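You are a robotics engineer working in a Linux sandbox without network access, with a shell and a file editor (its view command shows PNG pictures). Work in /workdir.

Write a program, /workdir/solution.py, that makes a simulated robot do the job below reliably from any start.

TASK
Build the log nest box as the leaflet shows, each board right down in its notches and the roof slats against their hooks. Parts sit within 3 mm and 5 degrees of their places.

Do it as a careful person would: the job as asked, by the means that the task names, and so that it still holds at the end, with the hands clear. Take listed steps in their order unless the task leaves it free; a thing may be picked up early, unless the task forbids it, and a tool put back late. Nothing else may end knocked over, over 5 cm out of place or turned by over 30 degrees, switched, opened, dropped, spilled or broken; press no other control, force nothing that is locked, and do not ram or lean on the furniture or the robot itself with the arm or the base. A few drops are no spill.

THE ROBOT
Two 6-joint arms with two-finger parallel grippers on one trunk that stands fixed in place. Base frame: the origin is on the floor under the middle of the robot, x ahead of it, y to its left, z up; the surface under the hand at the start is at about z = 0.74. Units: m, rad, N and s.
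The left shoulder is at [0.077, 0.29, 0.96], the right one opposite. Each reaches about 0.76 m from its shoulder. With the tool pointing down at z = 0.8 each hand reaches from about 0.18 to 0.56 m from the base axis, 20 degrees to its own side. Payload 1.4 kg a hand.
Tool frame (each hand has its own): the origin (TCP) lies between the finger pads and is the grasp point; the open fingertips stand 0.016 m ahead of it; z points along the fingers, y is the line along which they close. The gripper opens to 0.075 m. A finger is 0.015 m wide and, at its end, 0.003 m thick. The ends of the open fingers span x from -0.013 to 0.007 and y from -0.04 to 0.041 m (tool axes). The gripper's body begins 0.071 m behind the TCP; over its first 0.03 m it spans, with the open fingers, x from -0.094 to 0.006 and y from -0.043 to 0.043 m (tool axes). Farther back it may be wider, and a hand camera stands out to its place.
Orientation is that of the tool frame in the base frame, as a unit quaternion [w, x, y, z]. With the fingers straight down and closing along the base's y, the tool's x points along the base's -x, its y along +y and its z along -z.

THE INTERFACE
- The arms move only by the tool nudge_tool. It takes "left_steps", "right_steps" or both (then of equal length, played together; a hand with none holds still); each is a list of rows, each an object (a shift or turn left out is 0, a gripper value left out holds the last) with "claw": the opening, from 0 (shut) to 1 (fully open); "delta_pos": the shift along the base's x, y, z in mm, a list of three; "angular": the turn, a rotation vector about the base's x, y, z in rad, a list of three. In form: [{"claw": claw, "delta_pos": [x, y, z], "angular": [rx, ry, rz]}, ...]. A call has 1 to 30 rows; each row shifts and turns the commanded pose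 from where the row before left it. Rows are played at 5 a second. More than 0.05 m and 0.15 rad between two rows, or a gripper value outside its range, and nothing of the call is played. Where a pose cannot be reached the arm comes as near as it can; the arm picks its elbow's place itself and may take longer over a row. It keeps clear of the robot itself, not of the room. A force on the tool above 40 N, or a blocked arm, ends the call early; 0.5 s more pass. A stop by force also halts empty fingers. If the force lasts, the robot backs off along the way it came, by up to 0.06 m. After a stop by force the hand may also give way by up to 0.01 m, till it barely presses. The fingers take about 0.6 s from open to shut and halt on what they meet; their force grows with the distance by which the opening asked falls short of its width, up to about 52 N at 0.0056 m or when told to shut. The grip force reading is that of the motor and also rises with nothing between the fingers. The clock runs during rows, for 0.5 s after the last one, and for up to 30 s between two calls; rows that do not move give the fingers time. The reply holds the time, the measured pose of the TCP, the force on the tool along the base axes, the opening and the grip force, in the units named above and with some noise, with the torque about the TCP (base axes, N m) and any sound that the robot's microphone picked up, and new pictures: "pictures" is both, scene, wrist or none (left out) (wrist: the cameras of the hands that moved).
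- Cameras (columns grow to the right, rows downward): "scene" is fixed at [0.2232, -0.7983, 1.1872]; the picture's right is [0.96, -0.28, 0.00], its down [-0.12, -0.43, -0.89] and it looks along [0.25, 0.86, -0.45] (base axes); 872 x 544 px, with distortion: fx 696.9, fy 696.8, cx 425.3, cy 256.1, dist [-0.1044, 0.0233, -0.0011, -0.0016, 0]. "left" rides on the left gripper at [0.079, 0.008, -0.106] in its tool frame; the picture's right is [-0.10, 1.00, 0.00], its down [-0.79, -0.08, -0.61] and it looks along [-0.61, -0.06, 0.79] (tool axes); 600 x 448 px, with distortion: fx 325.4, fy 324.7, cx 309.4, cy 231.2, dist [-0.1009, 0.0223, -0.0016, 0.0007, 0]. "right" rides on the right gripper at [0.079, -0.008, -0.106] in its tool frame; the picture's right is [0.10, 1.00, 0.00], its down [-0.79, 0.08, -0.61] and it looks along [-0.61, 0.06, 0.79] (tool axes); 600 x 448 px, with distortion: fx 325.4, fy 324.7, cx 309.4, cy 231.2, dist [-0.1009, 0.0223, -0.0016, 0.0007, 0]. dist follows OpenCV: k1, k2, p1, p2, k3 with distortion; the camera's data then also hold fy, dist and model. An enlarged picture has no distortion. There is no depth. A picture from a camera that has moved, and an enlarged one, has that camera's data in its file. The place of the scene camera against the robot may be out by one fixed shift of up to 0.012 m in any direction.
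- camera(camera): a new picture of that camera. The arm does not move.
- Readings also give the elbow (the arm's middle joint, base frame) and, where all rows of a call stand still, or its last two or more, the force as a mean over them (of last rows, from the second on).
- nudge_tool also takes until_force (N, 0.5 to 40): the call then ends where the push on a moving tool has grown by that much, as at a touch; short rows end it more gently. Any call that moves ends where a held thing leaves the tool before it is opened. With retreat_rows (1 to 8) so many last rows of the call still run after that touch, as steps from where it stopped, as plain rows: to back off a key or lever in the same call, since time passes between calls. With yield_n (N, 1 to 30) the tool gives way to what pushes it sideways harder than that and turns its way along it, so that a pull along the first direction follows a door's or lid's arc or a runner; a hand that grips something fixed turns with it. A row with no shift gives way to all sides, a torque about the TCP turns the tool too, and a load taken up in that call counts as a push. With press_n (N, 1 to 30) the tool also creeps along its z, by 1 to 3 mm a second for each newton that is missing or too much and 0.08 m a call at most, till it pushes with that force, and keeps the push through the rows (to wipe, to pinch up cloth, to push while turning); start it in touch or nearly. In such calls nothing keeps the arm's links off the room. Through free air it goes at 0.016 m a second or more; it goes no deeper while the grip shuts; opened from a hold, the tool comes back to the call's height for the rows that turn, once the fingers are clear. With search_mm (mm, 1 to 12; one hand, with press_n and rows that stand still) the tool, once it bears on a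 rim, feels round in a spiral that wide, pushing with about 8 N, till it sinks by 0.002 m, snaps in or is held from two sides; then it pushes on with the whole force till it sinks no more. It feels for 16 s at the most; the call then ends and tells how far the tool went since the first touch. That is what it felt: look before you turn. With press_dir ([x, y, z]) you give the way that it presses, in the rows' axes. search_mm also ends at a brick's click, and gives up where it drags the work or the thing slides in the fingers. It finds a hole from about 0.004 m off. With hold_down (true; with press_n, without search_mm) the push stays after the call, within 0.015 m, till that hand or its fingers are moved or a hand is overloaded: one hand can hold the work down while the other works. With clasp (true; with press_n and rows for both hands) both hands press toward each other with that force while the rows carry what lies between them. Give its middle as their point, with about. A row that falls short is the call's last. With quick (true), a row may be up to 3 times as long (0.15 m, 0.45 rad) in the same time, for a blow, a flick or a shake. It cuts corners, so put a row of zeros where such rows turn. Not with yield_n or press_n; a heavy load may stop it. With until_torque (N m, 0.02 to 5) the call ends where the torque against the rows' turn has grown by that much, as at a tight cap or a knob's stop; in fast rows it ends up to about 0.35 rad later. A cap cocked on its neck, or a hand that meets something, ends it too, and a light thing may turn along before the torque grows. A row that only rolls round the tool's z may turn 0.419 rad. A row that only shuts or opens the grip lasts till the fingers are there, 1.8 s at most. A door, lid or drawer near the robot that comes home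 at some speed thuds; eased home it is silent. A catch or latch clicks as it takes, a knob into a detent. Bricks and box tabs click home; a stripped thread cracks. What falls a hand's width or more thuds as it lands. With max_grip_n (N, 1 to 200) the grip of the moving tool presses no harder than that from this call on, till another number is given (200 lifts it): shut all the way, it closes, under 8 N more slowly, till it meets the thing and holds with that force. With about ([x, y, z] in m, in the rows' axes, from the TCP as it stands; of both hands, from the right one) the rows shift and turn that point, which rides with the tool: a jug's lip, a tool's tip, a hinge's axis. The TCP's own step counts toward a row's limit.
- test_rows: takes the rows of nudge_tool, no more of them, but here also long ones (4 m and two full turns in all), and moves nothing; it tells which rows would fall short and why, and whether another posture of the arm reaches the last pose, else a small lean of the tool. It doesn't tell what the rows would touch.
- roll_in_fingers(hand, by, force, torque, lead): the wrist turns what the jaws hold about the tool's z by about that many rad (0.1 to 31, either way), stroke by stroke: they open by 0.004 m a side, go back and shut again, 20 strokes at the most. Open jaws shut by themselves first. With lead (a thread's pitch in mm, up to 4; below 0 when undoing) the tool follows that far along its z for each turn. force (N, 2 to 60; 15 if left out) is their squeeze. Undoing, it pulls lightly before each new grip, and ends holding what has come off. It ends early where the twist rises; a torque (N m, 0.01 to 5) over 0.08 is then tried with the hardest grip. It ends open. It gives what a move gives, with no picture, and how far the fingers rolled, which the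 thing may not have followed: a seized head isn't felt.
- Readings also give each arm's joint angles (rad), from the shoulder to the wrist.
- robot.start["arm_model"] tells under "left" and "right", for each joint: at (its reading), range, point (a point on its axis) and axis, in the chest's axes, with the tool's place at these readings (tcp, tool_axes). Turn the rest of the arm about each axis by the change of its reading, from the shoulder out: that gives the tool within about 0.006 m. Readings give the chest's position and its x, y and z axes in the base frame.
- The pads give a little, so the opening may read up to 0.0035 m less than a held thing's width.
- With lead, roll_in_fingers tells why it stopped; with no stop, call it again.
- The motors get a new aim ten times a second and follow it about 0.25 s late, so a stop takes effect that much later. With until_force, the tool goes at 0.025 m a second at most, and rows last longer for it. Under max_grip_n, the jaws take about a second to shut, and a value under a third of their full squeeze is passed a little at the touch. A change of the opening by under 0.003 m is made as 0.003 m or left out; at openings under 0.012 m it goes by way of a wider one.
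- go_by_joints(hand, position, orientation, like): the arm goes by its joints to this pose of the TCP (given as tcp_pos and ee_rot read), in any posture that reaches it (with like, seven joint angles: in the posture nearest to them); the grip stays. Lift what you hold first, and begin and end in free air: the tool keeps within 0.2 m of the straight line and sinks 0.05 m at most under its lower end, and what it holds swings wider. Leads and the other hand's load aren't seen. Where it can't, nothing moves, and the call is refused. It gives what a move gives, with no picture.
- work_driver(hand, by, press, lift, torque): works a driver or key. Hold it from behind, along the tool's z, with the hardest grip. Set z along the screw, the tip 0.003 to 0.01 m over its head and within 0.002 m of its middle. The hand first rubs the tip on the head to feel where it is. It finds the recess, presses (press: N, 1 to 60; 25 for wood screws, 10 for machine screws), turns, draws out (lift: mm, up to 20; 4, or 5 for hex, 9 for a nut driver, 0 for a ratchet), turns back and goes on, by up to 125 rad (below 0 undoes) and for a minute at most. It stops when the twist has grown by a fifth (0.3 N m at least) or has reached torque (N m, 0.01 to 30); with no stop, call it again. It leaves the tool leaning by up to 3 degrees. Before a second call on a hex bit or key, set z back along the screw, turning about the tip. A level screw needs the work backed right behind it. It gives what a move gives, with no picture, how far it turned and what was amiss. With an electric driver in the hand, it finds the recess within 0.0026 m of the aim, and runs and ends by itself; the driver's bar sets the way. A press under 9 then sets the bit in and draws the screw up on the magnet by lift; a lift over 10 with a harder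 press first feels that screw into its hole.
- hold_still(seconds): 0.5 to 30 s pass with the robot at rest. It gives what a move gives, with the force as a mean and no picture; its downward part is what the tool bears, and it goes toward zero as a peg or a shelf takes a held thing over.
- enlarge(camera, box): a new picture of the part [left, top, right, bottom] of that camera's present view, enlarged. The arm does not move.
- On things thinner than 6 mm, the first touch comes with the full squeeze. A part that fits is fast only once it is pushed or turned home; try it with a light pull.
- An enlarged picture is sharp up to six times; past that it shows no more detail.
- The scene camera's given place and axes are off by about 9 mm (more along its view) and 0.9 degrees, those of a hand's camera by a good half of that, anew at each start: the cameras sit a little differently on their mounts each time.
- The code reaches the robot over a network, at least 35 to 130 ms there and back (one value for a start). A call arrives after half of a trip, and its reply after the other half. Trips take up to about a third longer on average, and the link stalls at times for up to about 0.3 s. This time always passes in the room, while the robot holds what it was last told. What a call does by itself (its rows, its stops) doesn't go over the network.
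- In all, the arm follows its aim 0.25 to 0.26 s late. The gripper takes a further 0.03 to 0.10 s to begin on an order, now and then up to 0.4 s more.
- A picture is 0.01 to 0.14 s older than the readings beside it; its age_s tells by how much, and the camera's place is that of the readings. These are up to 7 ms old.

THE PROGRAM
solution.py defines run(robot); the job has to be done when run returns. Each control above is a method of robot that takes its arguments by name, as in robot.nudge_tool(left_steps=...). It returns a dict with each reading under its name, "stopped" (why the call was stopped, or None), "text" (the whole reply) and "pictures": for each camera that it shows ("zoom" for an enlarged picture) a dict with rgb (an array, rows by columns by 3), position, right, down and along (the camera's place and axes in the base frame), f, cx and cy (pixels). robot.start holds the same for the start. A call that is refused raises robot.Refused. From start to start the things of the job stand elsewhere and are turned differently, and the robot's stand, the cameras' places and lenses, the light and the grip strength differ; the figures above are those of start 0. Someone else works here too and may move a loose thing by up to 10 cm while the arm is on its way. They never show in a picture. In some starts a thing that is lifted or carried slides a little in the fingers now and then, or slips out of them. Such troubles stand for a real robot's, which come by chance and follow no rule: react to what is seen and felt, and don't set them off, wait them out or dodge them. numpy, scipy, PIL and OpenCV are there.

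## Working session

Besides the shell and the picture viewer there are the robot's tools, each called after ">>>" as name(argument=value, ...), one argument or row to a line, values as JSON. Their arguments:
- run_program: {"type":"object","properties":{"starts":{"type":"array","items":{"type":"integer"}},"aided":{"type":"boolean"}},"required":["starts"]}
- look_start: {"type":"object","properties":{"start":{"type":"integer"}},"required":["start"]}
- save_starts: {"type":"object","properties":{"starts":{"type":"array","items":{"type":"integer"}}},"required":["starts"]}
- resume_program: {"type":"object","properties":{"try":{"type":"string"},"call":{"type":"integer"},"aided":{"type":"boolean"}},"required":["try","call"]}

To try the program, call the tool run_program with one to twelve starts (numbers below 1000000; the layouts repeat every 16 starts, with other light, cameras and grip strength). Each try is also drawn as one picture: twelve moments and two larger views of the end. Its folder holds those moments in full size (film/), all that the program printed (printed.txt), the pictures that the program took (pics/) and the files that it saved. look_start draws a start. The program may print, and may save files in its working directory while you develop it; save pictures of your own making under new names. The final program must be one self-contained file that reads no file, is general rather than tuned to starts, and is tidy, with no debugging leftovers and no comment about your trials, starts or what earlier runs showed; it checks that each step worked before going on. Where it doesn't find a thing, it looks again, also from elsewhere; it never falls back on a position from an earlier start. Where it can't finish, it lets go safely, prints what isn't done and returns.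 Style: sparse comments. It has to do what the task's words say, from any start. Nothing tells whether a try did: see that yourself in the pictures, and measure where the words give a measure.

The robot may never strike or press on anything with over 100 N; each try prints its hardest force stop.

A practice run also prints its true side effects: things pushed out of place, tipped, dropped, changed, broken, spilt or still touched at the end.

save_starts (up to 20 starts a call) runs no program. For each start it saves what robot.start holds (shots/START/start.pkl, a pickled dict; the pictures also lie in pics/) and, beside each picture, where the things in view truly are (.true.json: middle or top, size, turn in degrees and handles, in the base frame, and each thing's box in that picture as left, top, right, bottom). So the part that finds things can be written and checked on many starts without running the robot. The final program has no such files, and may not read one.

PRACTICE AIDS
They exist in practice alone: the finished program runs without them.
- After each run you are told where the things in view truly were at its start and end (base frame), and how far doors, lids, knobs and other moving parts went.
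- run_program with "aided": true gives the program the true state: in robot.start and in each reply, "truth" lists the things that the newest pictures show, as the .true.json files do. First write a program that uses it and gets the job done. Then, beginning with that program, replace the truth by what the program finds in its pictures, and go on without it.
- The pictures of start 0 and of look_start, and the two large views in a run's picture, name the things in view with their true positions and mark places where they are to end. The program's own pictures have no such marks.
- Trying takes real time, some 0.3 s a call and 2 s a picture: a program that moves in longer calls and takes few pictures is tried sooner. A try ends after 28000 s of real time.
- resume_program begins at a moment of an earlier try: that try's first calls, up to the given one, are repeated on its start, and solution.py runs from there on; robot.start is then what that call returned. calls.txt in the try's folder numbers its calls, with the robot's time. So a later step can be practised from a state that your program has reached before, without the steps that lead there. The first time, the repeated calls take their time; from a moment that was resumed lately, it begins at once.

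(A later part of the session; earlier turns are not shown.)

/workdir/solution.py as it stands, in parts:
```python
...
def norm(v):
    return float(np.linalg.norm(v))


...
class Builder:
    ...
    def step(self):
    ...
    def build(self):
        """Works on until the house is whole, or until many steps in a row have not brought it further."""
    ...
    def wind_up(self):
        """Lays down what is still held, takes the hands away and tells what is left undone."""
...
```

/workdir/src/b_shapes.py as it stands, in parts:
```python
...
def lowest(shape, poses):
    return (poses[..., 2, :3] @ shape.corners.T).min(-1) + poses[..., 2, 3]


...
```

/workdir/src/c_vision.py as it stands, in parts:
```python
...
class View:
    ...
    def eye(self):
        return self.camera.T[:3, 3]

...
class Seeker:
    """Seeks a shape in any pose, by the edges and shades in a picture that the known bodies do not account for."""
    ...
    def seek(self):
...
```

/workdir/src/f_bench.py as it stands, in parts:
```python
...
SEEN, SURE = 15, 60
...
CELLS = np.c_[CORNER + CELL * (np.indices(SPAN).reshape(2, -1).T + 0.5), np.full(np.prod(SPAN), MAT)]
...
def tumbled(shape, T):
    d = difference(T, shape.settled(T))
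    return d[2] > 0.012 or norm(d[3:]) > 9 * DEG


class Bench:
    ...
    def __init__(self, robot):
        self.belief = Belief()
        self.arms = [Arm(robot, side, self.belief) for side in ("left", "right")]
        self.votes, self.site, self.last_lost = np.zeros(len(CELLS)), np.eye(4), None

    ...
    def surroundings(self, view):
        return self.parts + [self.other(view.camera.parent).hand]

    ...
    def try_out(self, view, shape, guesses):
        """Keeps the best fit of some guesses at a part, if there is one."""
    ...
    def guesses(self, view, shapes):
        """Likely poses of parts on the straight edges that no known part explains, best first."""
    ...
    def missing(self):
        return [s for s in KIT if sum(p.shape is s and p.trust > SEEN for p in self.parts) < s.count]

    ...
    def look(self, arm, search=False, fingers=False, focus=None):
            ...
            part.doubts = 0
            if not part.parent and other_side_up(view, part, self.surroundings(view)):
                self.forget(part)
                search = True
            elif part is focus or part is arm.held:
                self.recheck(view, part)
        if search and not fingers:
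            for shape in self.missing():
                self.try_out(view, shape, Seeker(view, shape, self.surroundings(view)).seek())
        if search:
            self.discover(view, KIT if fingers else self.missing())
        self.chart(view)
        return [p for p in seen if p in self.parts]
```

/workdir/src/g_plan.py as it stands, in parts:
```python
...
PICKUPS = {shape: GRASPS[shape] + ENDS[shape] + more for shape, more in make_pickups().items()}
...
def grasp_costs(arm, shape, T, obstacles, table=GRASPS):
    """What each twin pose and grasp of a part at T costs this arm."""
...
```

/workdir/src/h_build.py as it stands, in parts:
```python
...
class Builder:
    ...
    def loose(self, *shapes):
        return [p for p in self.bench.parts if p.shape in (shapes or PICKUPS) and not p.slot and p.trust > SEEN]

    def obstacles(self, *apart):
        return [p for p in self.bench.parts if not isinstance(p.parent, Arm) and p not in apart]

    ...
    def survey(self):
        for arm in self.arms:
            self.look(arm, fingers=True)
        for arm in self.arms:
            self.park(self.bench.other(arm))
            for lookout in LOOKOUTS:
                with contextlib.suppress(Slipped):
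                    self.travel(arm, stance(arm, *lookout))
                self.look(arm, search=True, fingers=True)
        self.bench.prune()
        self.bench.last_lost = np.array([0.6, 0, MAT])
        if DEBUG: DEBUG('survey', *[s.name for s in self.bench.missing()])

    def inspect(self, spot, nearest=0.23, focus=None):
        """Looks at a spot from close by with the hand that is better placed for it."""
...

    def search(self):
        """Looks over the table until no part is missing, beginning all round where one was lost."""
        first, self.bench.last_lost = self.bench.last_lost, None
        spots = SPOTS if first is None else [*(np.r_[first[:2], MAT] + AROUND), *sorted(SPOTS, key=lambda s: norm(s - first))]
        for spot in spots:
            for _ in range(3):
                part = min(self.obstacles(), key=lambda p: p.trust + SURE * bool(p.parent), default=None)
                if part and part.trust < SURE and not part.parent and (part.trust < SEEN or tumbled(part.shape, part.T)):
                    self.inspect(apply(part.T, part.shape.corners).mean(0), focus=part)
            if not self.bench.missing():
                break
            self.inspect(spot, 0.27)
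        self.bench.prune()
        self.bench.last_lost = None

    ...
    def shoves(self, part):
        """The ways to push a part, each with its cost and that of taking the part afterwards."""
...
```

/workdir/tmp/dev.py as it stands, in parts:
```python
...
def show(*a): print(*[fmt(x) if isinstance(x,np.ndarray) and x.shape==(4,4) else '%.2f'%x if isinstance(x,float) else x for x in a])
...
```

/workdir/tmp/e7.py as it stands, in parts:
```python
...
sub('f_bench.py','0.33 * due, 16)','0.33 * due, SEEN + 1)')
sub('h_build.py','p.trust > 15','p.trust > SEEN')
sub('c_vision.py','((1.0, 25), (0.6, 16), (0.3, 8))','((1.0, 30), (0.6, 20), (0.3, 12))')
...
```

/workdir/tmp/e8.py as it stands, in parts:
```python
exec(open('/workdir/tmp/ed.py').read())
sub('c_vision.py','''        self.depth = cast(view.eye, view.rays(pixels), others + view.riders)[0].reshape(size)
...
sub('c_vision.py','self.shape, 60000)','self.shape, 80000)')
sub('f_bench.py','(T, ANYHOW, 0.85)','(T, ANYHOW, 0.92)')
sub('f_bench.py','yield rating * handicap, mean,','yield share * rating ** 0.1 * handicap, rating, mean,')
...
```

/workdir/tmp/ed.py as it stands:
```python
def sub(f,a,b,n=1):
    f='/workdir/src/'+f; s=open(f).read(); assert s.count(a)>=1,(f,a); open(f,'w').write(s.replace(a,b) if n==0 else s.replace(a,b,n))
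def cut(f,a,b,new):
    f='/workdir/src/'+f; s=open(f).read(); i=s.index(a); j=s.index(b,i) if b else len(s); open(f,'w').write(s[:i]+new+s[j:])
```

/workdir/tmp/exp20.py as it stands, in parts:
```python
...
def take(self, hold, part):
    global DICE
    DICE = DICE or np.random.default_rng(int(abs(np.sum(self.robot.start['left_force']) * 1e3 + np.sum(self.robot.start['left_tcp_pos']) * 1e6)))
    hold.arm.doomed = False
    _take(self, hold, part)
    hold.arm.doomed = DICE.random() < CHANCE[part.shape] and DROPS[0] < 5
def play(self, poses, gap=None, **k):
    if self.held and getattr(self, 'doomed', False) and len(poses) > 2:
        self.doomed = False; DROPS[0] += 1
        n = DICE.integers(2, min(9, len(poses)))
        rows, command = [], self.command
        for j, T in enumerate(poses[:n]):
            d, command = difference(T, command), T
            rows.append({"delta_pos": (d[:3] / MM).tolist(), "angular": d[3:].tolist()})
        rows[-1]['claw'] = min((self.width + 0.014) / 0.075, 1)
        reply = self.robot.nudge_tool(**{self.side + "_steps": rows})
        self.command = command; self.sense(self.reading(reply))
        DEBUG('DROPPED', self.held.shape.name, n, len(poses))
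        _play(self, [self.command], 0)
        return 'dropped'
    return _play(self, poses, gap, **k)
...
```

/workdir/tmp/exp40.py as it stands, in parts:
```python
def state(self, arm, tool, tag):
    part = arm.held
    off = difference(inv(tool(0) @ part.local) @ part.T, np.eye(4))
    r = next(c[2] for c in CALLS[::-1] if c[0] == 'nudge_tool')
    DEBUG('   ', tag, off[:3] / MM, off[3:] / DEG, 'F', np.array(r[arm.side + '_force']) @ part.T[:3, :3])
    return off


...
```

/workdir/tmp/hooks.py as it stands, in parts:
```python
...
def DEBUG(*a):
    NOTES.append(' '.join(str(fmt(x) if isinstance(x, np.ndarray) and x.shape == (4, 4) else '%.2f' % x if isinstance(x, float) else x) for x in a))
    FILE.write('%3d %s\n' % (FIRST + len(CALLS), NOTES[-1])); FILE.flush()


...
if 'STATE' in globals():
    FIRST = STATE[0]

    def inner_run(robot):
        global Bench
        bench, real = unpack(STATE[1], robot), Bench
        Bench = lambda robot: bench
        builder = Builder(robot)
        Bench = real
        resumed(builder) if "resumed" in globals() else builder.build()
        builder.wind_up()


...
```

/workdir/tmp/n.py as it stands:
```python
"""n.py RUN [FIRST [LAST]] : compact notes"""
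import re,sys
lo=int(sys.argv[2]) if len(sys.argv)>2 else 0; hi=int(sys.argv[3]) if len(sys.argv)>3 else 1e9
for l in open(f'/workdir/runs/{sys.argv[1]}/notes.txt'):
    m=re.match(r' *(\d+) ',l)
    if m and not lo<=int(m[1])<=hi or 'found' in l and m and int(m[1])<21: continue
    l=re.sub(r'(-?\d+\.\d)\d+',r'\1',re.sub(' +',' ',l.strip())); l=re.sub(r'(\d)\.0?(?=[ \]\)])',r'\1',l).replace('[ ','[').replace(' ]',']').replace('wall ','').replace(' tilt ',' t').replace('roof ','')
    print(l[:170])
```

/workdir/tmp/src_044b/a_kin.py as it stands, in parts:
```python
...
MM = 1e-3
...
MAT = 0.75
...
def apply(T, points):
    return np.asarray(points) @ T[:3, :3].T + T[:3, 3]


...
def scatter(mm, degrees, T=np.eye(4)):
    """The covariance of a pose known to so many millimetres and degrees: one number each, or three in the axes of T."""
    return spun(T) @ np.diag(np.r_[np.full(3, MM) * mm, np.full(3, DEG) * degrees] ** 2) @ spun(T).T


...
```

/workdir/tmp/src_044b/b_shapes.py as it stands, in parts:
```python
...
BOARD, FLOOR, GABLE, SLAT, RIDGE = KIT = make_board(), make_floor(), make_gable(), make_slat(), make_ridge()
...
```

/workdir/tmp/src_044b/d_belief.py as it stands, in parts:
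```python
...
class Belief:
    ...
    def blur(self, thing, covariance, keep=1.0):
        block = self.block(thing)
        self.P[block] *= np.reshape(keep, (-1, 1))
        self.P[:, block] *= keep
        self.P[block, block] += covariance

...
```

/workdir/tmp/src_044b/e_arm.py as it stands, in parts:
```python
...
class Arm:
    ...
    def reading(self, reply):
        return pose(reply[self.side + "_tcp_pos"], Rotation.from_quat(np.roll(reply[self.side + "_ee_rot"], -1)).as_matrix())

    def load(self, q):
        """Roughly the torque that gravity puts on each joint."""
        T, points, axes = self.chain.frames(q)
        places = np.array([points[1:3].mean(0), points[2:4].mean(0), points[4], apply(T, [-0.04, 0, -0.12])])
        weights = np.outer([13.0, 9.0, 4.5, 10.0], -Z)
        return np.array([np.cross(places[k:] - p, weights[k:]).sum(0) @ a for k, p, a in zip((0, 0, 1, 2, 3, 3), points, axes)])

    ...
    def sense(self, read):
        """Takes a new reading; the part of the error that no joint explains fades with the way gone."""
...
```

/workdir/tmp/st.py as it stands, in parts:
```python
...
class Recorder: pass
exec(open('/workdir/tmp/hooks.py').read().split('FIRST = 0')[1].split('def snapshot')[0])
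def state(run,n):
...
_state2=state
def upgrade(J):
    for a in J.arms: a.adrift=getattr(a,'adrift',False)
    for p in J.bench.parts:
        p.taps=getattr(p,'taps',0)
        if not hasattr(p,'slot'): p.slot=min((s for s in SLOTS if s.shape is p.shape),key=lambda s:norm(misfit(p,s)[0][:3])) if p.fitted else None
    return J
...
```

View /workdir/tmp/a.png

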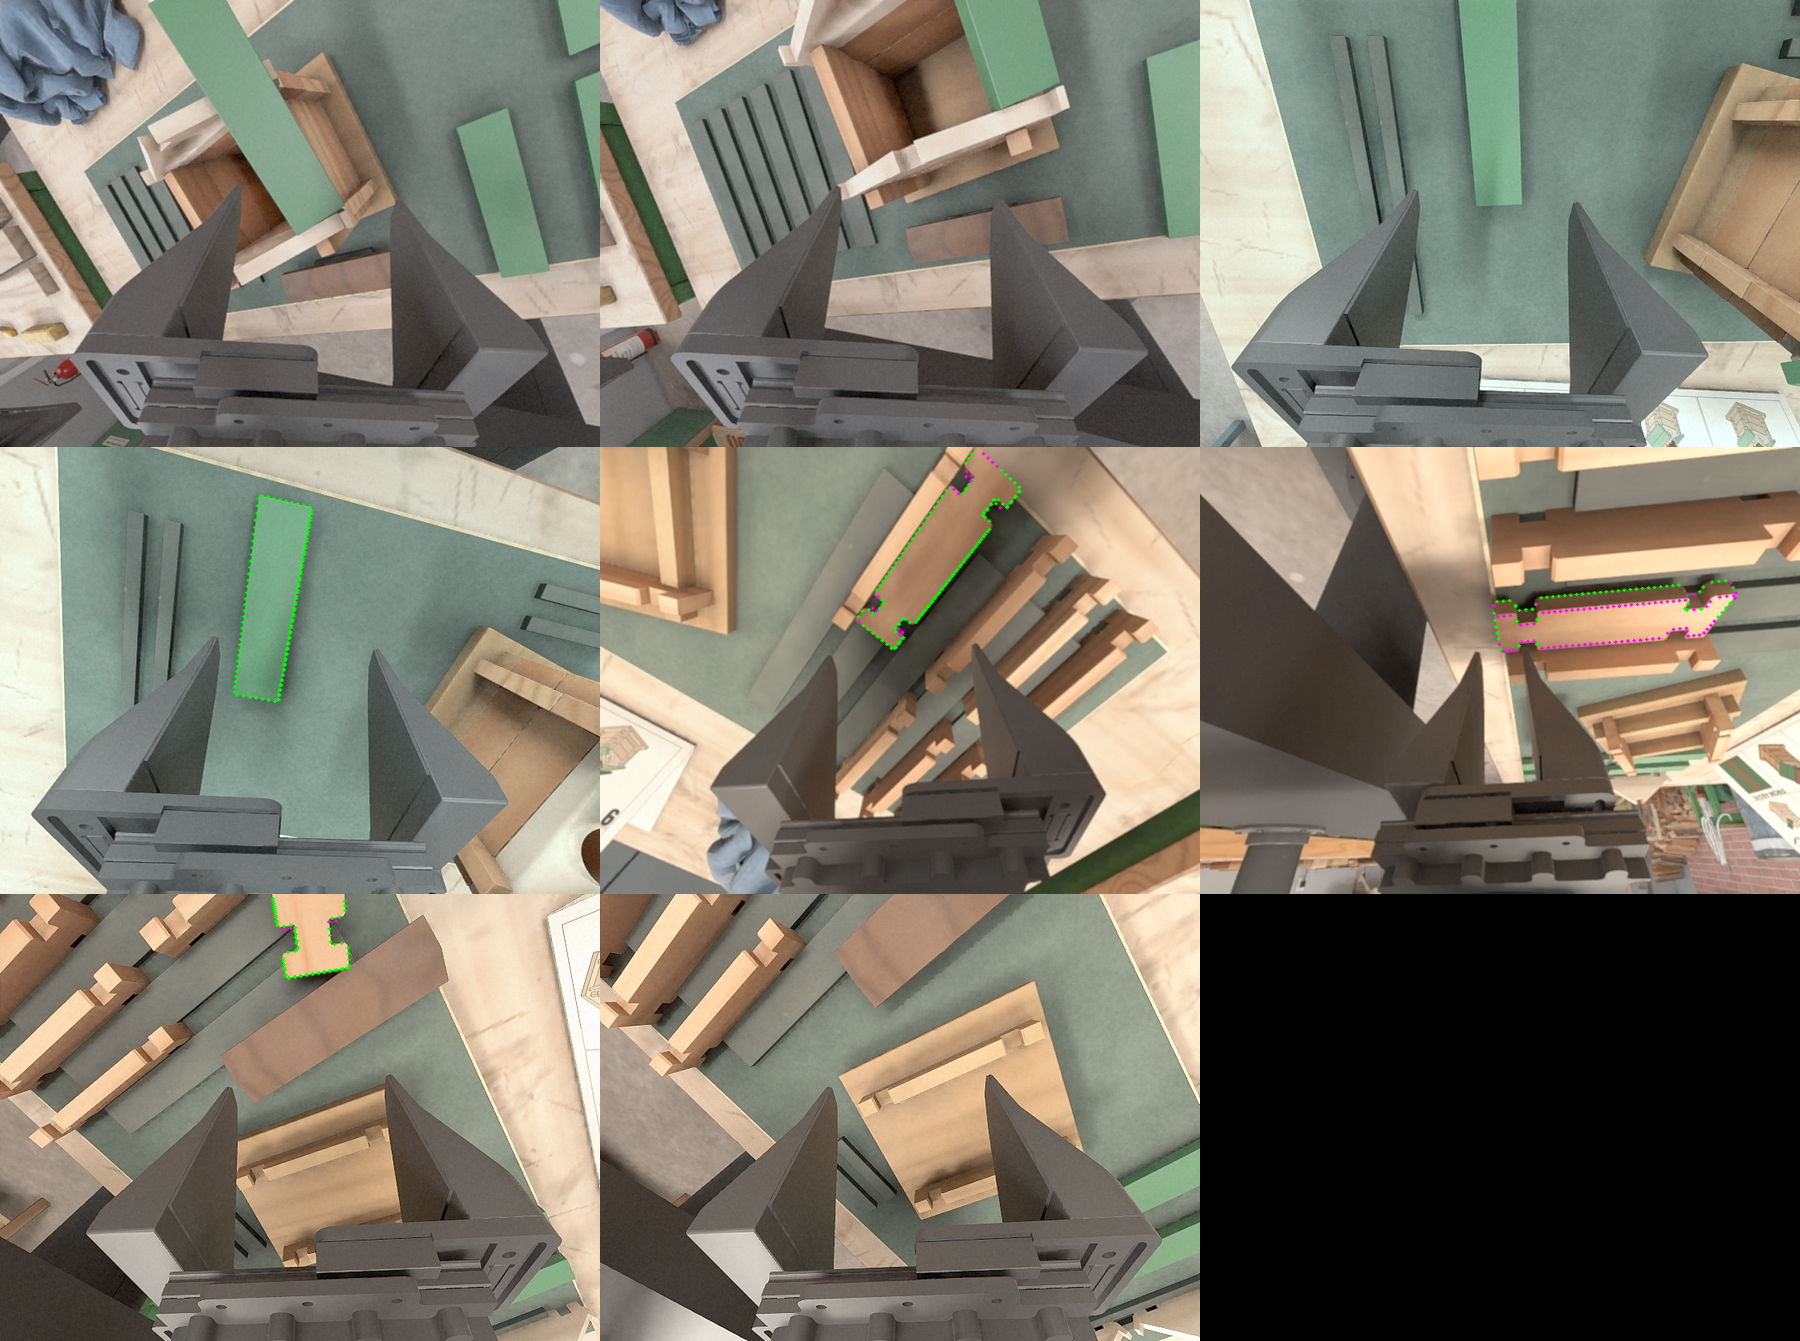

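```bash
cd /workdir && cat > tmp/e9.py <<'E'
exec(open('/workdir/tmp/ed.py').read())
sub('f_bench.py','self.votes, self.site, self.last_lost = np.zeros(len(CELLS)), np.eye(4), None','self.votes, self.site, self.last_lost, self.checked = np.zeros(len(CELLS)), np.eye(4), None, []')
cut('h_build.py','''            for _ in range(3):
                part = min(self.obstacles()''','''            if not self.bench.missing()''','''            self.confirm()
''')
sub('h_build.py','''    def search(self):''','''    def confirm(self):
        """Looks at newly found parts from elsewhere, since one picture says little of their height and tilt."""
        for _ in range(5):
            fresh = [p for p in self.obstacles() if not p.parent and self.bench.checked.count(p) < 1 + (p.trust < SURE)]
            for part in fresh[:1]:
                self.bench.checked.append(part)
                if abs(lowest(part.shape, part.T) - MAT) > MM or tumbled(part.shape, part.T):
                    self.belief.blur(part, scatter(2, 4))
                self.inspect(apply(part.T, part.shape.corners).mean(0), focus=part)

    def search(self):''')
sub('h_build.py','''        self.bench.last_lost = np.array([0.6, 0, MAT])''','''        self.bench.last_lost, self.bench.checked = np.array([0.6, 0, MAT]), 2 * self.bench.parts''')
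E
python tmp/e9.py; sed -i "s/^def upgrade(J):/def upgrade(J):\n    J.bench.checked=getattr(J.bench,'checked',2*J.bench.parts)/" tmp/st.py
python - <<'E'
s=open('/workdir/tmp/exp20.py').read()
s=s.replace('self.command = command; self.sense(self.reading(reply))','self.sense(self.reading(reply)); self.command = self.read if reply["stopped"] else command')
s=s.replace('DROPS[0] < 5','DROPS[0] < 4')
open('/workdir/tmp/exp20.py','w').write(s)
s=open('/workdir/tmp/hooks.py').read()
s=s.replace("        Bench = lambda robot: bench\n","        bench.checked = getattr(bench, 'checked', 2 * bench.parts)\n        Bench = lambda robot: bench\n")
open('/workdir/tmp/hooks.py','w').write(s)
E
grep -h "STOPPED" runs/044_start11[2-5]/notes.txt | cut -c1-160 | head -8; grep -h -A1 -B1 DROPPED runs/044_start112/notes.txt | cut -c1-200 | head; python tmp/calls2.py 044_start122 250 258; python build.py dev 044_start123 113
```

```text
126   gap 11.30 [-0.36 -0.59  0.28] [ 0.1  -0.31  0.28]
128 DROPPED wall board 2 7
129 lost wall board (316.2 211.6 839.1 | -4.6 tilt 0.6)
--
168   gap 11.30 [-2.74 -0.23 -2.12] [ 0.06 -0.5   0.13]
170 DROPPED wall board 2 10
171 lost wall board (300.5 200.6 845.6 | 10.1 tilt 1.1)
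--
180   gap 11.10 [-0.44 -0.09 -1.47] [ 0.04 -0.29 -0.18]
182 DROPPED wall board 5 18
251 left 4 [ -0.2   1.1 -35. ] [457.8 287.2 793.7] [-1.0, -0.5, 2.4] 0.0344
252 left 2 [ -0.1   3.4 -13. ] [457.1 291.1 781.6] [0.4, -0.3, 0.7] 0.0344
253 left 1 [0. 0. 0.] [457.  291.  781.2] [-0.4, 0.1, 0.8] 0.0113
254 left 4 [-0.7  0.5 47.7] [453.4 292.8 820.6] [0.5, 0.0, -4.7] 0.0104
255 left 8 [  51.7 -161.    65.6] [501.7 181.5 871.9] [-0.7, -1.5, -0.2] 0.0
256 left 1 [0. 0. 0.] [501.6 181.5 871.8] [-0.3, 0.8, -0.2] 0.0
257 right 19 [-138.1 -205.1  -23.7] [ 207.8 -501.8  973.2] [-1.2, 1.9, -1.7] 0.0751
258 left 11 [ -2.9   8.9 -23.4] [499.8 189.3 850.8] [1.8, -0.6, 0.1] 0.0751
2511 lines
```

```bash
cd /workdir && cat build.py; ls -la runs/044_start123/state_113.txt; grep -n "DROPPED\|TROUBLE" runs/044_start122/notes.txt | head -20 | cut -c1-150; python - <<'E'
import pickle
s,c=pickle.load(open('/workdir/runs/044_start122/log.pkl','rb'))
print(c[254][2]['text'][:400], c[254][2]['stopped'])
E
```

```text
"""build.py [final | dev | EXPERIMENT.py] [RUN CALL to resume from]: joins src/*.py into solution.py"""
import glob,re,sys
mode=sys.argv[1] if len(sys.argv)>1 else 'dev'
s=''.join(open(f).read() for f in sorted(glob.glob('/workdir/src/[a-z]_*.py')))
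if mode=='final':
    s=re.sub(r'(?m)^ *if DEBUG: .*\n','',s); assert 'DEBUG' not in s
else:
    if mode!='dev': s+='\n\n'+open(mode).read()
    if len(sys.argv)>2: s+='\nSTATE=(%s,%r)\n'%(sys.argv[3],open(f'/workdir/runs/{sys.argv[2]}/state_{sys.argv[3]}.txt').read())
    s+=open('/workdir/tmp/hooks.py').read()
compile(s,'solution.py','exec'); open('/workdir/solution.py','w').write(s); print(len(s.splitlines()),'lines')
-rw-r--r-- 1 agent agent 447056 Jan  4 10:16 runs/044_start123/state_113.txt
27: 27 TROUBLE a floor slipped out of the right hand
106:144 DROPPED wall board 2 15
108:145 TROUBLE a wall board slipped out of the left hand
176:255 DROPPED wall board 8 16
178:256 TROUBLE a wall board slipped out of the left hand
187:267 TROUBLE the fingers missed the wall board
195:277 TROUBLE the fingers missed the wall board
201:285 TROUBLE the fingers missed the wall board
207:293 TROUBLE the fingers missed the wall board
213:302 TROUBLE the fingers missed the wall board
219:310 TROUBLE the fingers missed the wall board
226:313 TROUBLE the wall board has moved
232:321 TROUBLE the fingers missed the wall board
238:330 TROUBLE the fingers missed the wall board
245:339 TROUBLE the fingers missed the wall board
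clock: 342.7
left_tcp_pos: [0.5017, 0.1815, 0.8719]
left_ee_rot: [0.251, 0.331, 0.908, -0.058]
left_force: [-0.7, -1.5, -0.2]
left_torque: [0.01, 0.04, -0.01]
left_finger_gap: 0.0
left_grip_force: 36.7
left_joint angles: [0.241, 0.483, 0.0, 1.696, 0.466, 1.407, -0.415]
left_elbow: [0.1981, 0.266, 1.194]
right_tcp_pos: [0.3462, -0.2977, 0.9967]
right_ee_rot: [0.333, -0.583, 0.713, 0.203]
right_forc stopped in row 6 (left hand): the held thing left the tool; the commanded pose is now the measured one
```

```bash
cd /workdir && python - <<'E'
s=open('build.py').read()
s=s.replace("""    if len(sys.argv)>2: s+='\\nSTATE=(%s,%r)\\n'%(sys.argv[3],open(f'/workdir/runs/{sys.argv[2]}/state_{sys.argv[3]}.txt').read())
""","""    if len(sys.argv)>2:
        import pickle
        def key(run,n):
            c=pickle.load(open(f'/workdir/runs/{run}/log.pkl','rb'))[1]; first=min(int(f.split('_')[-1][:-4]) for f in glob.glob(f'/workdir/runs/{run}/state_*')); first*=open(f'/workdir/runs/{run}/notes.txt').read().count('survey')==0
            r=next(x[2] for x in c[:int(n)-first][::-1] if 'left_tcp_pos' in x[2]); return r['left_tcp_pos']+r['right_tcp_pos']
        s+='\\nSTATE=%r\\n'%[(int(n),open(f'/workdir/runs/{run}/state_{n}.txt').read(),key(run,n)) for run,n in zip(sys.argv[2::2],sys.argv[3::2])]
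""")
open('build.py','w').write(s)
s=open('tmp/hooks.py').read()
s=s.replace("""    FIRST = STATE[0]

    def inner_run(robot):
        global Bench
""","""    def inner_run(robot):
        global Bench, FIRST, STATE
        STATE = min(STATE, key=lambda s: norm(np.r_[robot.start['left_tcp_pos'], robot.start['right_tcp_pos']] - s[2])) if STATE[1:] else STATE[0]
        FIRST = STATE[0]
""").replace("""        resumed(builder) if "resumed" in globals() else builder.build()
        builder.wind_up()""","""        resumed(builder) if "resumed" in globals() else (builder.build(), builder.wind_up())""")
open('tmp/hooks.py','w').write(s)
E
cat > tmp/exp21.py <<'E'
# practice only: goes on until the dropped part has been fitted
def resumed(self):
    known = self.bench.parts
    for k in range(10):
        try:
            self.step()
        except Exception as trouble:
            DEBUG('TROUBLE', trouble if isinstance(trouble, Slipped) else print('BUG') or traceback.format_exc()); print(trouble)
        if any(p.slot and p not in known for p in self.bench.parts):
            return print('recovered after', k + 1)
E
python build.py tmp/exp21.py 044_start123 113 044_start113 44 044_start114 85 044_start117 244 044_start119 513 044_start121 383; ls -la solution.py; ls runs | tail -3
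```

```text
2522 lines
-rw-r--r-- 1 agent agent 2879211 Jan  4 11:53 solution.py
044_start121
044_start122
044_start123
```

>>> resume_program(
  try="044_start113",
  call=44,
  aided=true,
)

```text
start 113: the program ran to its end; ended at 148 s after 40 calls; force stops 0; side effects: none; picture: runs/045_start113/film.png
truly, at the start (base frame, m): nest box floor middle [0.432, -0.012, 0.767], turned -87.0 degrees; notched wall board middle [0.302, 0.156, 0.77], turned 3.0 degrees; notched wall board middle [0.587, 0.104, 0.752], turned 76.0 degrees; notched wall board middle [0.299, 0.201, 0.77], turned 3.0 degrees; notched wall board middle [0.471, 0.21, 0.77], turned 3.0 degrees; notched wall board middle [0.297, 0.246, 0.77], turned 3.0 degrees; notched wall board middle [0.469, 0.255, 0.77], turned 3.0 degrees; notched wall board middle [0.295, 0.291, 0.77], turned 3.0 degrees; notched wall board middle [0.466, 0.3, 0.77], turned 3.0 degrees; notched wall board middle [0.292, 0.336, 0.77], turned 3.0 degrees; notched wall board middle [0.464, 0.345, 0.77], turned 3.0 degrees; entrance gable middle [0.331, -0.363, 0.781], turned 3.0 degrees; plain gable middle [0.499, -0.354, 0.781], turned 3.0 degrees; green roof slat middle [0.321, -0.193, 0.757], turned -87.0 degrees; green roof slat middle [0.491, -0.184, 0.757], turned -87.0 degrees; green roof slat middle [0.325, -0.273, 0.757], turned -87.0 degrees
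truly, at the end (base frame, m): nest box floor middle [0.404, 0.005, 0.767], turned -91.0 degrees; notched wall board middle [0.403, -0.047, 0.785], turned -1.0 degrees; notched wall board middle [0.587, 0.104, 0.752], turned 76.0 degrees; notched wall board middle [0.299, 0.201, 0.77], turned 3.0 degrees; notched wall board middle [0.471, 0.21, 0.77], turned 3.0 degrees; notched wall board middle [0.297, 0.246, 0.77], turned 3.0 degrees; notched wall board middle [0.469, 0.255, 0.77], turned 3.0 degrees; notched wall board middle [0.295, 0.291, 0.77], turned 3.0 degrees; notched wall board middle [0.466, 0.3, 0.77], turned 3.0 degrees; notched wall board middle [0.292, 0.336, 0.77], turned 3.0 degrees; notched wall board middle [0.464, 0.345, 0.77], turned 3.0 degrees; entrance gable middle [0.331, -0.363, 0.781], turned 3.0 degrees; plain gable middle [0.499, -0.354, 0.781], turned 3.0 degrees; green roof slat middle [0.321, -0.193, 0.757], turned -87.0 degrees; green roof slat middle [0.491, -0.184, 0.757], turned -87.0 degrees; green roof slat middle [0.325, -0.273, 0.757], turned -87.0 degrees
recovered after 3
calls 40, real 166 s, in calls 154 s
```

>>> resume_program(
  try="044_start123",
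  call=113,
  aided=true,
)

```text
start 123: the program ran to its end; ended at 235 s after 41 calls; force stops 0; side effects: none; picture: runs/046_start123/film.png
truly, at the start (base frame, m): nest box floor middle [0.476, -0.09, 0.767], turned -121.0 degrees; notched wall board middle [0.391, 0.119, 0.77], turned -7.0 degrees; notched wall board middle [0.562, 0.098, 0.77], turned -7.0 degrees; notched wall board middle [0.397, 0.164, 0.77], turned -7.0 degrees; notched wall board middle [0.568, 0.143, 0.77], turned -7.0 degrees; notched wall board middle [0.402, 0.209, 0.77], turned -7.0 degrees; notched wall board middle [0.573, 0.188, 0.77], turned -7.0 degrees; notched wall board middle [0.408, 0.253, 0.77], turned -7.0 degrees; notched wall board middle [0.578, 0.233, 0.77], turned -7.0 degrees; notched wall board middle [0.413, 0.298, 0.77], turned -7.0 degrees; notched wall board middle [0.584, 0.277, 0.77], turned -7.0 degrees; entrance gable middle [0.331, -0.397, 0.781], turned -7.0 degrees; plain gable middle [0.498, -0.417, 0.781], turned -7.0 degrees; green roof slat middle [0.35, -0.228, 0.757], turned -97.0 degrees; green roof slat middle [0.519, -0.249, 0.757], turned -97.0 degrees; green roof slat middle [0.341, -0.308, 0.757], turned -97.0 degrees
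truly, at the end (base frame, m): nest box floor middle [0.476, -0.091, 0.767], turned -121.0 degrees; notched wall board middle [0.52, -0.118, 0.805], turned 59.0 degrees; notched wall board middle [0.503, -0.046, 0.785], turned -31.0 degrees; notched wall board middle [0.397, 0.164, 0.77], turned -6.0 degrees; notched wall board middle [0.449, -0.135, 0.785], turned -31.0 degrees; notched wall board middle [0.432, -0.064, 0.805], turned -121.0 degrees; notched wall board middle [0.573, 0.188, 0.77], turned -7.0 degrees; notched wall board middle [0.408, 0.253, 0.77], turned -7.0 degrees; notched wall board middle [0.578, 0.233, 0.77], turned -7.0 degrees; notched wall board middle [0.413, 0.298, 0.77], turned -7.0 degrees; notched wall board middle [0.584, 0.277, 0.77], turned -7.0 degrees; entrance gable middle [0.331, -0.397, 0.781], turned -7.0 degrees; plain gable middle [0.498, -0.417, 0.781], turned -7.0 degrees; green roof slat middle [0.35, -0.228, 0.757], turned -97.0 degrees; green roof slat middle [0.519, -0.249, 0.757], turned -97.0 degrees; green roof slat middle [0.341, -0.308, 0.757], turned -97.0 degrees
recovered after 3
calls 41, real 167 s, in calls 156 s
```

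>>> resume_program(
  try="044_start114",
  call=85,
  aided=true,
)

```text
start 114: the program ran to its end; ended at 290 s after 49 calls; force stops 0; side effects: none; picture: runs/047_start114/film.png
truly, at the start (base frame, m): nest box floor middle [0.418, -0.092, 0.767], turned -169.0 degrees; notched wall board middle [0.311, 0.106, 0.77], turned -8.0 degrees; notched wall board middle [0.482, 0.081, 0.77], turned -8.0 degrees; notched wall board middle [0.318, 0.15, 0.77], turned -8.0 degrees; notched wall board middle [0.488, 0.126, 0.77], turned -8.0 degrees; notched wall board middle [0.324, 0.195, 0.77], turned -8.0 degrees; notched wall board middle [0.495, 0.17, 0.77], turned -8.0 degrees; notched wall board middle [0.331, 0.239, 0.77], turned -8.0 degrees; notched wall board middle [0.501, 0.215, 0.77], turned -8.0 degrees; notched wall board middle [0.337, 0.284, 0.77], turned -8.0 degrees; notched wall board middle [0.508, 0.259, 0.77], turned -8.0 degrees; entrance gable middle [0.238, -0.409, 0.781], turned -8.0 degrees; plain gable middle [0.404, -0.433, 0.781], turned -8.0 degrees; green roof slat middle [0.268, -0.216, 0.757], turned -92.0 degrees; green roof slat middle [0.43, -0.265, 0.757], turned -98.0 degrees; green roof slat middle [0.25, -0.32, 0.757], turned -98.0 degrees
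truly, at the end (base frame, m): nest box floor middle [0.408, -0.073, 0.767], turned 150.0 degrees; notched wall board middle [0.311, 0.106, 0.77], turned -8.0 degrees; notched wall board middle [0.364, -0.047, 0.785], turned -120.0 degrees; notched wall board middle [0.318, 0.15, 0.77], turned -8.0 degrees; notched wall board middle [0.488, 0.126, 0.77], turned -8.0 degrees; notched wall board middle [0.324, 0.195, 0.77], turned -8.0 degrees; notched wall board middle [0.495, 0.17, 0.77], turned -8.0 degrees; notched wall board middle [0.331, 0.239, 0.77], turned -8.0 degrees; notched wall board middle [0.501, 0.215, 0.77], turned -8.0 degrees; notched wall board middle [0.337, 0.284, 0.77], turned -8.0 degrees; notched wall board middle [0.508, 0.259, 0.77], turned -8.0 degrees; entrance gable middle [0.238, -0.409, 0.781], turned -8.0 degrees; plain gable middle [0.404, -0.433, 0.781], turned -8.0 degrees; green roof slat middle [0.268, -0.216, 0.757], turned -92.0 degrees; green roof slat middle [0.43, -0.265, 0.757], turned -98.0 degrees; green roof slat middle [0.25, -0.32, 0.757], turned -98.0 degrees
recovered after 3
calls 49, real 179 s, in calls 165 s
```

>>> resume_program(
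  try="044_start117",
  call=244,
  aided=true,
)

```text
start 117: the program ran to its end; ended at 408 s after 45 calls; force stops 0; side effects: none; picture: runs/048_start117/film.png
truly, at the start (base frame, m): nest box floor middle [0.413, -0.022, 0.767], turned -160.0 degrees; notched wall board middle [0.316, 0.165, 0.77], turned -3.0 degrees; notched wall board middle [0.488, 0.156, 0.77], turned -3.0 degrees; notched wall board middle [0.318, 0.21, 0.77], turned -3.0 degrees; notched wall board middle [0.49, 0.201, 0.77], turned -3.0 degrees; notched wall board middle [0.321, 0.255, 0.77], turned -3.0 degrees; notched wall board middle [0.492, 0.246, 0.77], turned -3.0 degrees; notched wall board middle [0.323, 0.299, 0.77], turned -3.0 degrees; notched wall board middle [0.495, 0.291, 0.77], turned -3.0 degrees; notched wall board middle [0.325, 0.344, 0.77], turned -3.0 degrees; notched wall board middle [0.497, 0.336, 0.77], turned -3.0 degrees; entrance gable middle [0.293, -0.355, 0.781], turned -3.0 degrees; plain gable middle [0.461, -0.363, 0.781], turned -3.0 degrees; green roof slat middle [0.3, -0.185, 0.757], turned -93.0 degrees; green roof slat middle [0.47, -0.193, 0.757], turned -93.0 degrees; green roof slat middle [0.296, -0.265, 0.757], turned -93.0 degrees
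truly, at the end (base frame, m): nest box floor middle [0.413, -0.022, 0.767], turned -160.0 degrees; notched wall board middle [0.432, -0.071, 0.845], turned -160.0 degrees; notched wall board middle [0.365, -0.04, 0.785], turned -70.0 degrees; notched wall board middle [0.396, 0.026, 0.805], turned 20.0 degrees; notched wall board middle [0.462, -0.005, 0.785], turned -70.0 degrees; notched wall board middle [0.365, -0.04, 0.825], turned -70.0 degrees; notched wall board middle [0.432, -0.071, 0.805], turned 20.0 degrees; notched wall board middle [0.396, 0.026, 0.845], turned -160.0 degrees; notched wall board middle [0.463, -0.005, 0.825], turned -70.0 degrees; notched wall board middle [0.325, 0.344, 0.77], turned -3.0 degrees; notched wall board middle [0.497, 0.336, 0.77], turned -3.0 degrees; entrance gable middle [0.293, -0.355, 0.781], turned -3.0 degrees; plain gable middle [0.461, -0.363, 0.781], turned -3.0 degrees; green roof slat middle [0.3, -0.185, 0.757], turned -93.0 degrees; green roof slat middle [0.47, -0.193, 0.757], turned -93.0 degrees; green roof slat middle [0.296, -0.265, 0.757], turned -93.0 degrees
recovered after 3
calls 45, real 164 s, in calls 150 s
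```

>>> resume_program(
  try="044_start119",
  call=513,
  aided=true,
)

```text
start 119: the program ran to its end; ended at 861 s after 87 calls; force stops 0; side effects: none; picture: runs/049_start119/film.png
truly, at the start (base frame, m): nest box floor middle [0.414, 0.0, 0.767], turned 91.0 degrees; notched wall board middle [0.299, 0.153, 0.77], turned -2.0 degrees; notched wall board middle [0.471, 0.146, 0.77], turned -2.0 degrees; notched wall board middle [0.301, 0.198, 0.77], turned -2.0 degrees; notched wall board middle [0.473, 0.191, 0.77], turned -2.0 degrees; notched wall board middle [0.303, 0.243, 0.77], turned -2.0 degrees; notched wall board middle [0.475, 0.236, 0.77], turned -2.0 degrees; notched wall board middle [0.305, 0.288, 0.77], turned -2.0 degrees; notched wall board middle [0.476, 0.281, 0.77], turned -2.0 degrees; notched wall board middle [0.306, 0.333, 0.77], turned -2.0 degrees; notched wall board middle [0.478, 0.326, 0.77], turned -2.0 degrees; entrance gable middle [0.282, -0.367, 0.781], turned -2.0 degrees; plain gable middle [0.45, -0.373, 0.781], turned -2.0 degrees; green roof slat middle [0.287, -0.197, 0.757], turned -92.0 degrees; green roof slat middle [0.457, -0.204, 0.757], turned -92.0 degrees; green roof slat middle [0.284, -0.277, 0.757], turned -92.0 degrees
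truly, at the end (base frame, m): nest box floor middle [0.413, 0.0, 0.767], turned 91.0 degrees; notched wall board middle [0.412, 0.051, 0.785], turned 1.0 degrees; notched wall board middle [0.414, -0.053, 0.785], turned 1.0 degrees; notched wall board middle [0.413, 0.052, 0.825], turned 0.0 degrees; notched wall board middle [0.361, -0.001, 0.805], turned -90.0 degrees; notched wall board middle [0.465, 0.0, 0.805], turned -90.0 degrees; notched wall board middle [0.414, -0.052, 0.825], turned 0.0 degrees; notched wall board middle [0.361, -0.001, 0.845], turned -90.0 degrees; notched wall board middle [0.465, 0.0, 0.845], turned -90.0 degrees; notched wall board middle [0.413, 0.052, 0.865], turned 1.0 degrees; notched wall board middle [0.414, -0.052, 0.865], turned 1.0 degrees; entrance gable middle [0.361, 0.0, 0.896], turned 91.0 degrees; plain gable middle [0.465, 0.001, 0.896], turned -89.0 degrees; green roof slat middle [0.411, 0.058, 0.895], turned 91.0 degrees; green roof slat middle [0.415, -0.058, 0.895], turned -89.0 degrees; green roof slat middle [0.32, -0.14, 0.77], turned 69.0 degrees
the roof slat is not where it was
a roof slat slipped out of the right hand
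recovered after 7
calls 87, real 317 s, in calls 289 s
```

>>> resume_program(
  try="044_start121",
  call=383,
  aided=true,
)

```text
start 121: the program ran to its end; ended at 548 s after 43 calls; force stops 0; side effects: none; picture: runs/050_start121/film.png
truly, at the start (base frame, m): nest box floor middle [0.416, -0.029, 0.767], turned -84.0 degrees; notched wall board middle [0.276, 0.132, 0.77], turned 6.0 degrees; notched wall board middle [0.447, 0.151, 0.77], turned 6.0 degrees; notched wall board middle [0.271, 0.176, 0.77], turned 6.0 degrees; notched wall board middle [0.442, 0.195, 0.77], turned 6.0 degrees; notched wall board middle [0.266, 0.221, 0.77], turned 6.0 degrees; notched wall board middle [0.437, 0.24, 0.77], turned 6.0 degrees; notched wall board middle [0.261, 0.266, 0.77], turned 6.0 degrees; notched wall board middle [0.432, 0.285, 0.77], turned 6.0 degrees; notched wall board middle [0.256, 0.311, 0.77], turned 6.0 degrees; notched wall board middle [0.427, 0.33, 0.77], turned 6.0 degrees; entrance gable middle [0.336, -0.385, 0.781], turned 6.0 degrees; plain gable middle [0.503, -0.366, 0.781], turned 6.0 degrees; green roof slat middle [0.316, -0.216, 0.757], turned -84.0 degrees; green roof slat middle [0.485, -0.197, 0.757], turned -84.0 degrees; green roof slat middle [0.324, -0.326, 0.757], turned -94.0 degrees
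truly, at the end (base frame, m): nest box floor middle [0.416, -0.029, 0.767], turned -84.0 degrees; notched wall board middle [0.422, -0.081, 0.825], turned 6.0 degrees; notched wall board middle [0.422, -0.081, 0.785], turned 6.0 degrees; notched wall board middle [0.411, 0.023, 0.785], turned 6.0 degrees; notched wall board middle [0.468, -0.024, 0.805], turned -84.0 degrees; notched wall board middle [0.364, -0.035, 0.805], turned -84.0 degrees; notched wall board middle [0.467, -0.024, 0.845], turned -84.0 degrees; notched wall board middle [0.41, 0.022, 0.825], turned 6.0 degrees; notched wall board middle [0.364, -0.035, 0.845], turned -84.0 degrees; notched wall board middle [0.41, 0.022, 0.865], turned 6.0 degrees; notched wall board middle [0.422, -0.082, 0.865], turned 6.0 degrees; entrance gable middle [0.364, -0.036, 0.896], turned 96.0 degrees; plain gable middle [0.467, -0.025, 0.896], turned 96.0 degrees; green roof slat middle [0.316, -0.216, 0.757], turned -84.0 degrees; green roof slat middle [0.408, 0.027, 0.895], turned 96.0 degrees; green roof slat middle [0.324, -0.326, 0.757], turned -94.0 degrees
recovered after 3
calls 43, real 205 s, in calls 190 s
```

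```bash
cd /workdir; python tmp/n.py 049_start119 | grep -v "refind\|slid\|line\|watch\|outlook\|wriggle" | cut -c1-220 | head -50; python tmp/n.py 050_start121 | grep -v "refind\|slid\|line\|watch\|outlook\|wriggle" | cut -c1-220 | head -20
```

```text
513 inspect [277.4 -178.7 750] right (279.3 -199.7 894.4 | 143.4 t8.6)
516 found slat (317.4 -146 773.6 | -20.5 t61.9) 37.6 0 12 False
516 inspect [317.7 -144.8 773] right (344.3 -188.8 872.9 | 122.4 t23.7)
518 choose slat 6 4.3
522 take left slat (284.2 -205.5 754.4 | 174.5 t0.1) tool (309.2 -207.9 768.6 | -5.5 t20.1) moved [0 -0 0]
526 gap 37.2 [0.1 -0.1 0] [-0.2 -0 0.1]
531 hover True [-0.7 0 48.3]
534 entry True [2.9 1.9 35]
545 down [2.9 -1.2 1.2] [-0.4 -0.2 0.2] play [-0.3 0.3]
549 down [1.3 -2.1 0.7] [-0.1 0 0] play [-0.1 0.7]
553 placed [1.5 0.8 0.5] [0.1 -0 0.1] 0 (412.1 -3.7 749.6 | -88.9 t0.1)
553 choose slat 7 0.2
556 lost slat (451.8 -270.2 753.7 | -0.1 t0.4)
556 found slat (445.9 -220.8 754 | -177.3 t0) 39.2 0 1 True
556 found slat (632.5 -352.8 754 | 172.3 t0) 2.3 0 1 True
556 take right slat (451.8 -270.2 753.7 | -0.1 t0.4) tool (435.5 -270.3 768.8 | 179.8 t10.2) moved [-1.3 16.6 -0.4]
556 TROUBLE the slat is not where it was
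556 inspect [446 -220.7 755.3] right (469.1 -259.7 873.3 | 128.5 t19.9)
559 inspect [632.5 -352.8 755.3] right (593.7 -364.8 891.1 | 63.1 t16.4)
561 lost slat (632.7 -352.7 754 | 172.3 t0)
561 choose slat 7 0.2
563 take right slat (446 -220.9 754 | -177.2 t0) tool (429.8 -221.7 769.1 | -177.2 t10) moved [-0 -0.2 0]
566 gap 37.2 [0.1 0.2 -0.4] [-0.1 0 -0.4]
567 STOPPED stopped in row 4 (right hand): the held thing left the tool; the commanded pose is now the measured one clock: 820.3 left_tcp_pos: [0.2, 0.5, 0.9] left_ee_rot
567 lost slat (443.6 -221.1 794.5 | 2.6 t0.3)
567 TROUBLE a slat slipped out of the right hand
567 inspect [443.6 -221.1 750] right (461.4 -258 895.5 | 109 t18.6)
569 found slat (440.4 -221.8 753.2 | -178.2 t11.7) 27.7 0 12 False
569 inspect [440.3 -221.5 754.5] right (447.6 -207.9 873.6 | -170.6 t8.2)
571 choose slat 7 0.2
573 take right slat (441 -220.7 753.7 | -178.3 t5) tool (424.6 -219.8 768.6 | -177.4 t11.7) moved [-0.1 -0.4 0.3]
577 gap 37.2 [1 -0.4 0.8] [-0.3 0.2 0]
582 hover True [1.2 -5.4 45.7]
585 entry True [-1.7 5.2 34.2]
596 down [0.6 -0.4 0.8] [0.4 -0.1 -0.1] play [-0.1 0.9]
600 placed [-0.9 1 0.4] [0.6 -0.1 -0.4] 0 (412.4 -4 749.6 | -89 t0.1)
383 inspect [472.6 -159.9 750] right (469.2 -204.9 888.3 | 77.4 t21.2)
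386 found slat (477.5 -127.9 759.4 | 6.5 t0) 51.9 0 1 True
386 inspect [477.4 -127.9 758] right (481.7 -139.3 871.4 | 95.9 t5.7)
388 choose slat 6 8.2
390 take right slat (477.5 -128 759.5 | 6.5 t0.1) tool (537.8 -121.2 768.1 | -173.5 t9.9) moved [0 -0.1 0]
394 gap 37 [-1 0.9 -0] [-0.1 -0.2 0.1]
400 take left slat (375.7 -161 1056.2 | -21.1 t78.7) tool (376.2 -145.9 1054.5 | -10.8 t81.5) moved [0 -0 -0]
403 gap 37 [-0.4 0.7 -0.4] [-0 0.1 -0.1]
410 hover True [-1.3 -1.2 44.7]
413 entry True [1.6 2.3 34]
422 down [0.4 -1.2 0.1] [-0.3 0.1 0.1] play [0.1 1.2]
426 placed [1.7 1.8 -0.1] [0.1 -0.1 -0.1] 0 (427.5 -27 749.6 | -83.2 t0)
```

```bash
cd /workdir && for n in 045 046 047 048 049 050; do sh tmp/keep.sh $n; done; cat > tmp/e10.py <<'E'
exec(open('/workdir/tmp/ed.py').read())
sub('f_bench.py','''                self.try_out(view, shape, Seeker(view, shape, self.surroundings(view)).seek())''','''                resting = [guess[2] for guess in self.guesses(view, [shape])[:4]]
                self.try_out(view, shape, [*resting, *Seeker(view, shape, self.surroundings(view)).seek()])''')
E
python tmp/e10.py; ls runs/049_start119 | grep state; cat > tmp/t113.py <<'E'
exec(open('/workdir/tmp/ep.py').read())
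J=state('049_start119',571); DEBUG=show
p=min(J.loose(SLAT),key=lambda p:abs(p.T[2,2])); show(p.T,p.trust)
for arm in J.arms:
    for obs in ([],J.obstacles(p)):
        c=grasp_costs(arm,SLAT,p.T,obs,PICKUPS); k=np.unravel_index(c.argmin(),c.shape); show(arm.side,c.min(),PICKUPS[SLAT][k[1]].width,np.isfinite(c).sum())
E
python tmp/t113.py
```

```text
6.9G	/workdir/keep
6.9G	/workdir/keep
6.9G	/workdir/keep
6.9G	/workdir/keep
6.9G	/workdir/keep
7.0G	/workdir/keep
state_513.txt
state_518.txt
state_553.txt
state_556.txt
state_561.txt
state_567.txt
state_571.txt
(318.2 -145.4 771.2 | -20.9 tilt 61.5) 100
left inf 0.04 0
left inf 0.04 0
right 0.50 0.01 42
right inf 0.04 0
```

```bash
cd /workdir && cat >> tmp/t113.py <<'E'
for q in J.loose(): show(q.shape.name,q.T)
for o in sorted(J.shoves(p),key=lambda o:o[0])[:4]: show(o[0],o[1].arm.side,o[3],o[4])
E
python tmp/t113.py | tail -8; python build.py tmp/exp20.py; cp -r src tmp/src_051
```

```text
right inf 0.04 0
ridge (255.7 -24.5 750.6 | -92.2 tilt 0.3)
roof slat (318.2 -145.4 771.2 | -20.9 tilt 61.5)
roof slat (441.2 -220.8 753.4 | -178.2 tilt 7.2)
4.82 right 1 0.07
5.18 right 1 0.10
7.37 right -1 0.14
22.73 right -1 0.10
2547 lines
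```

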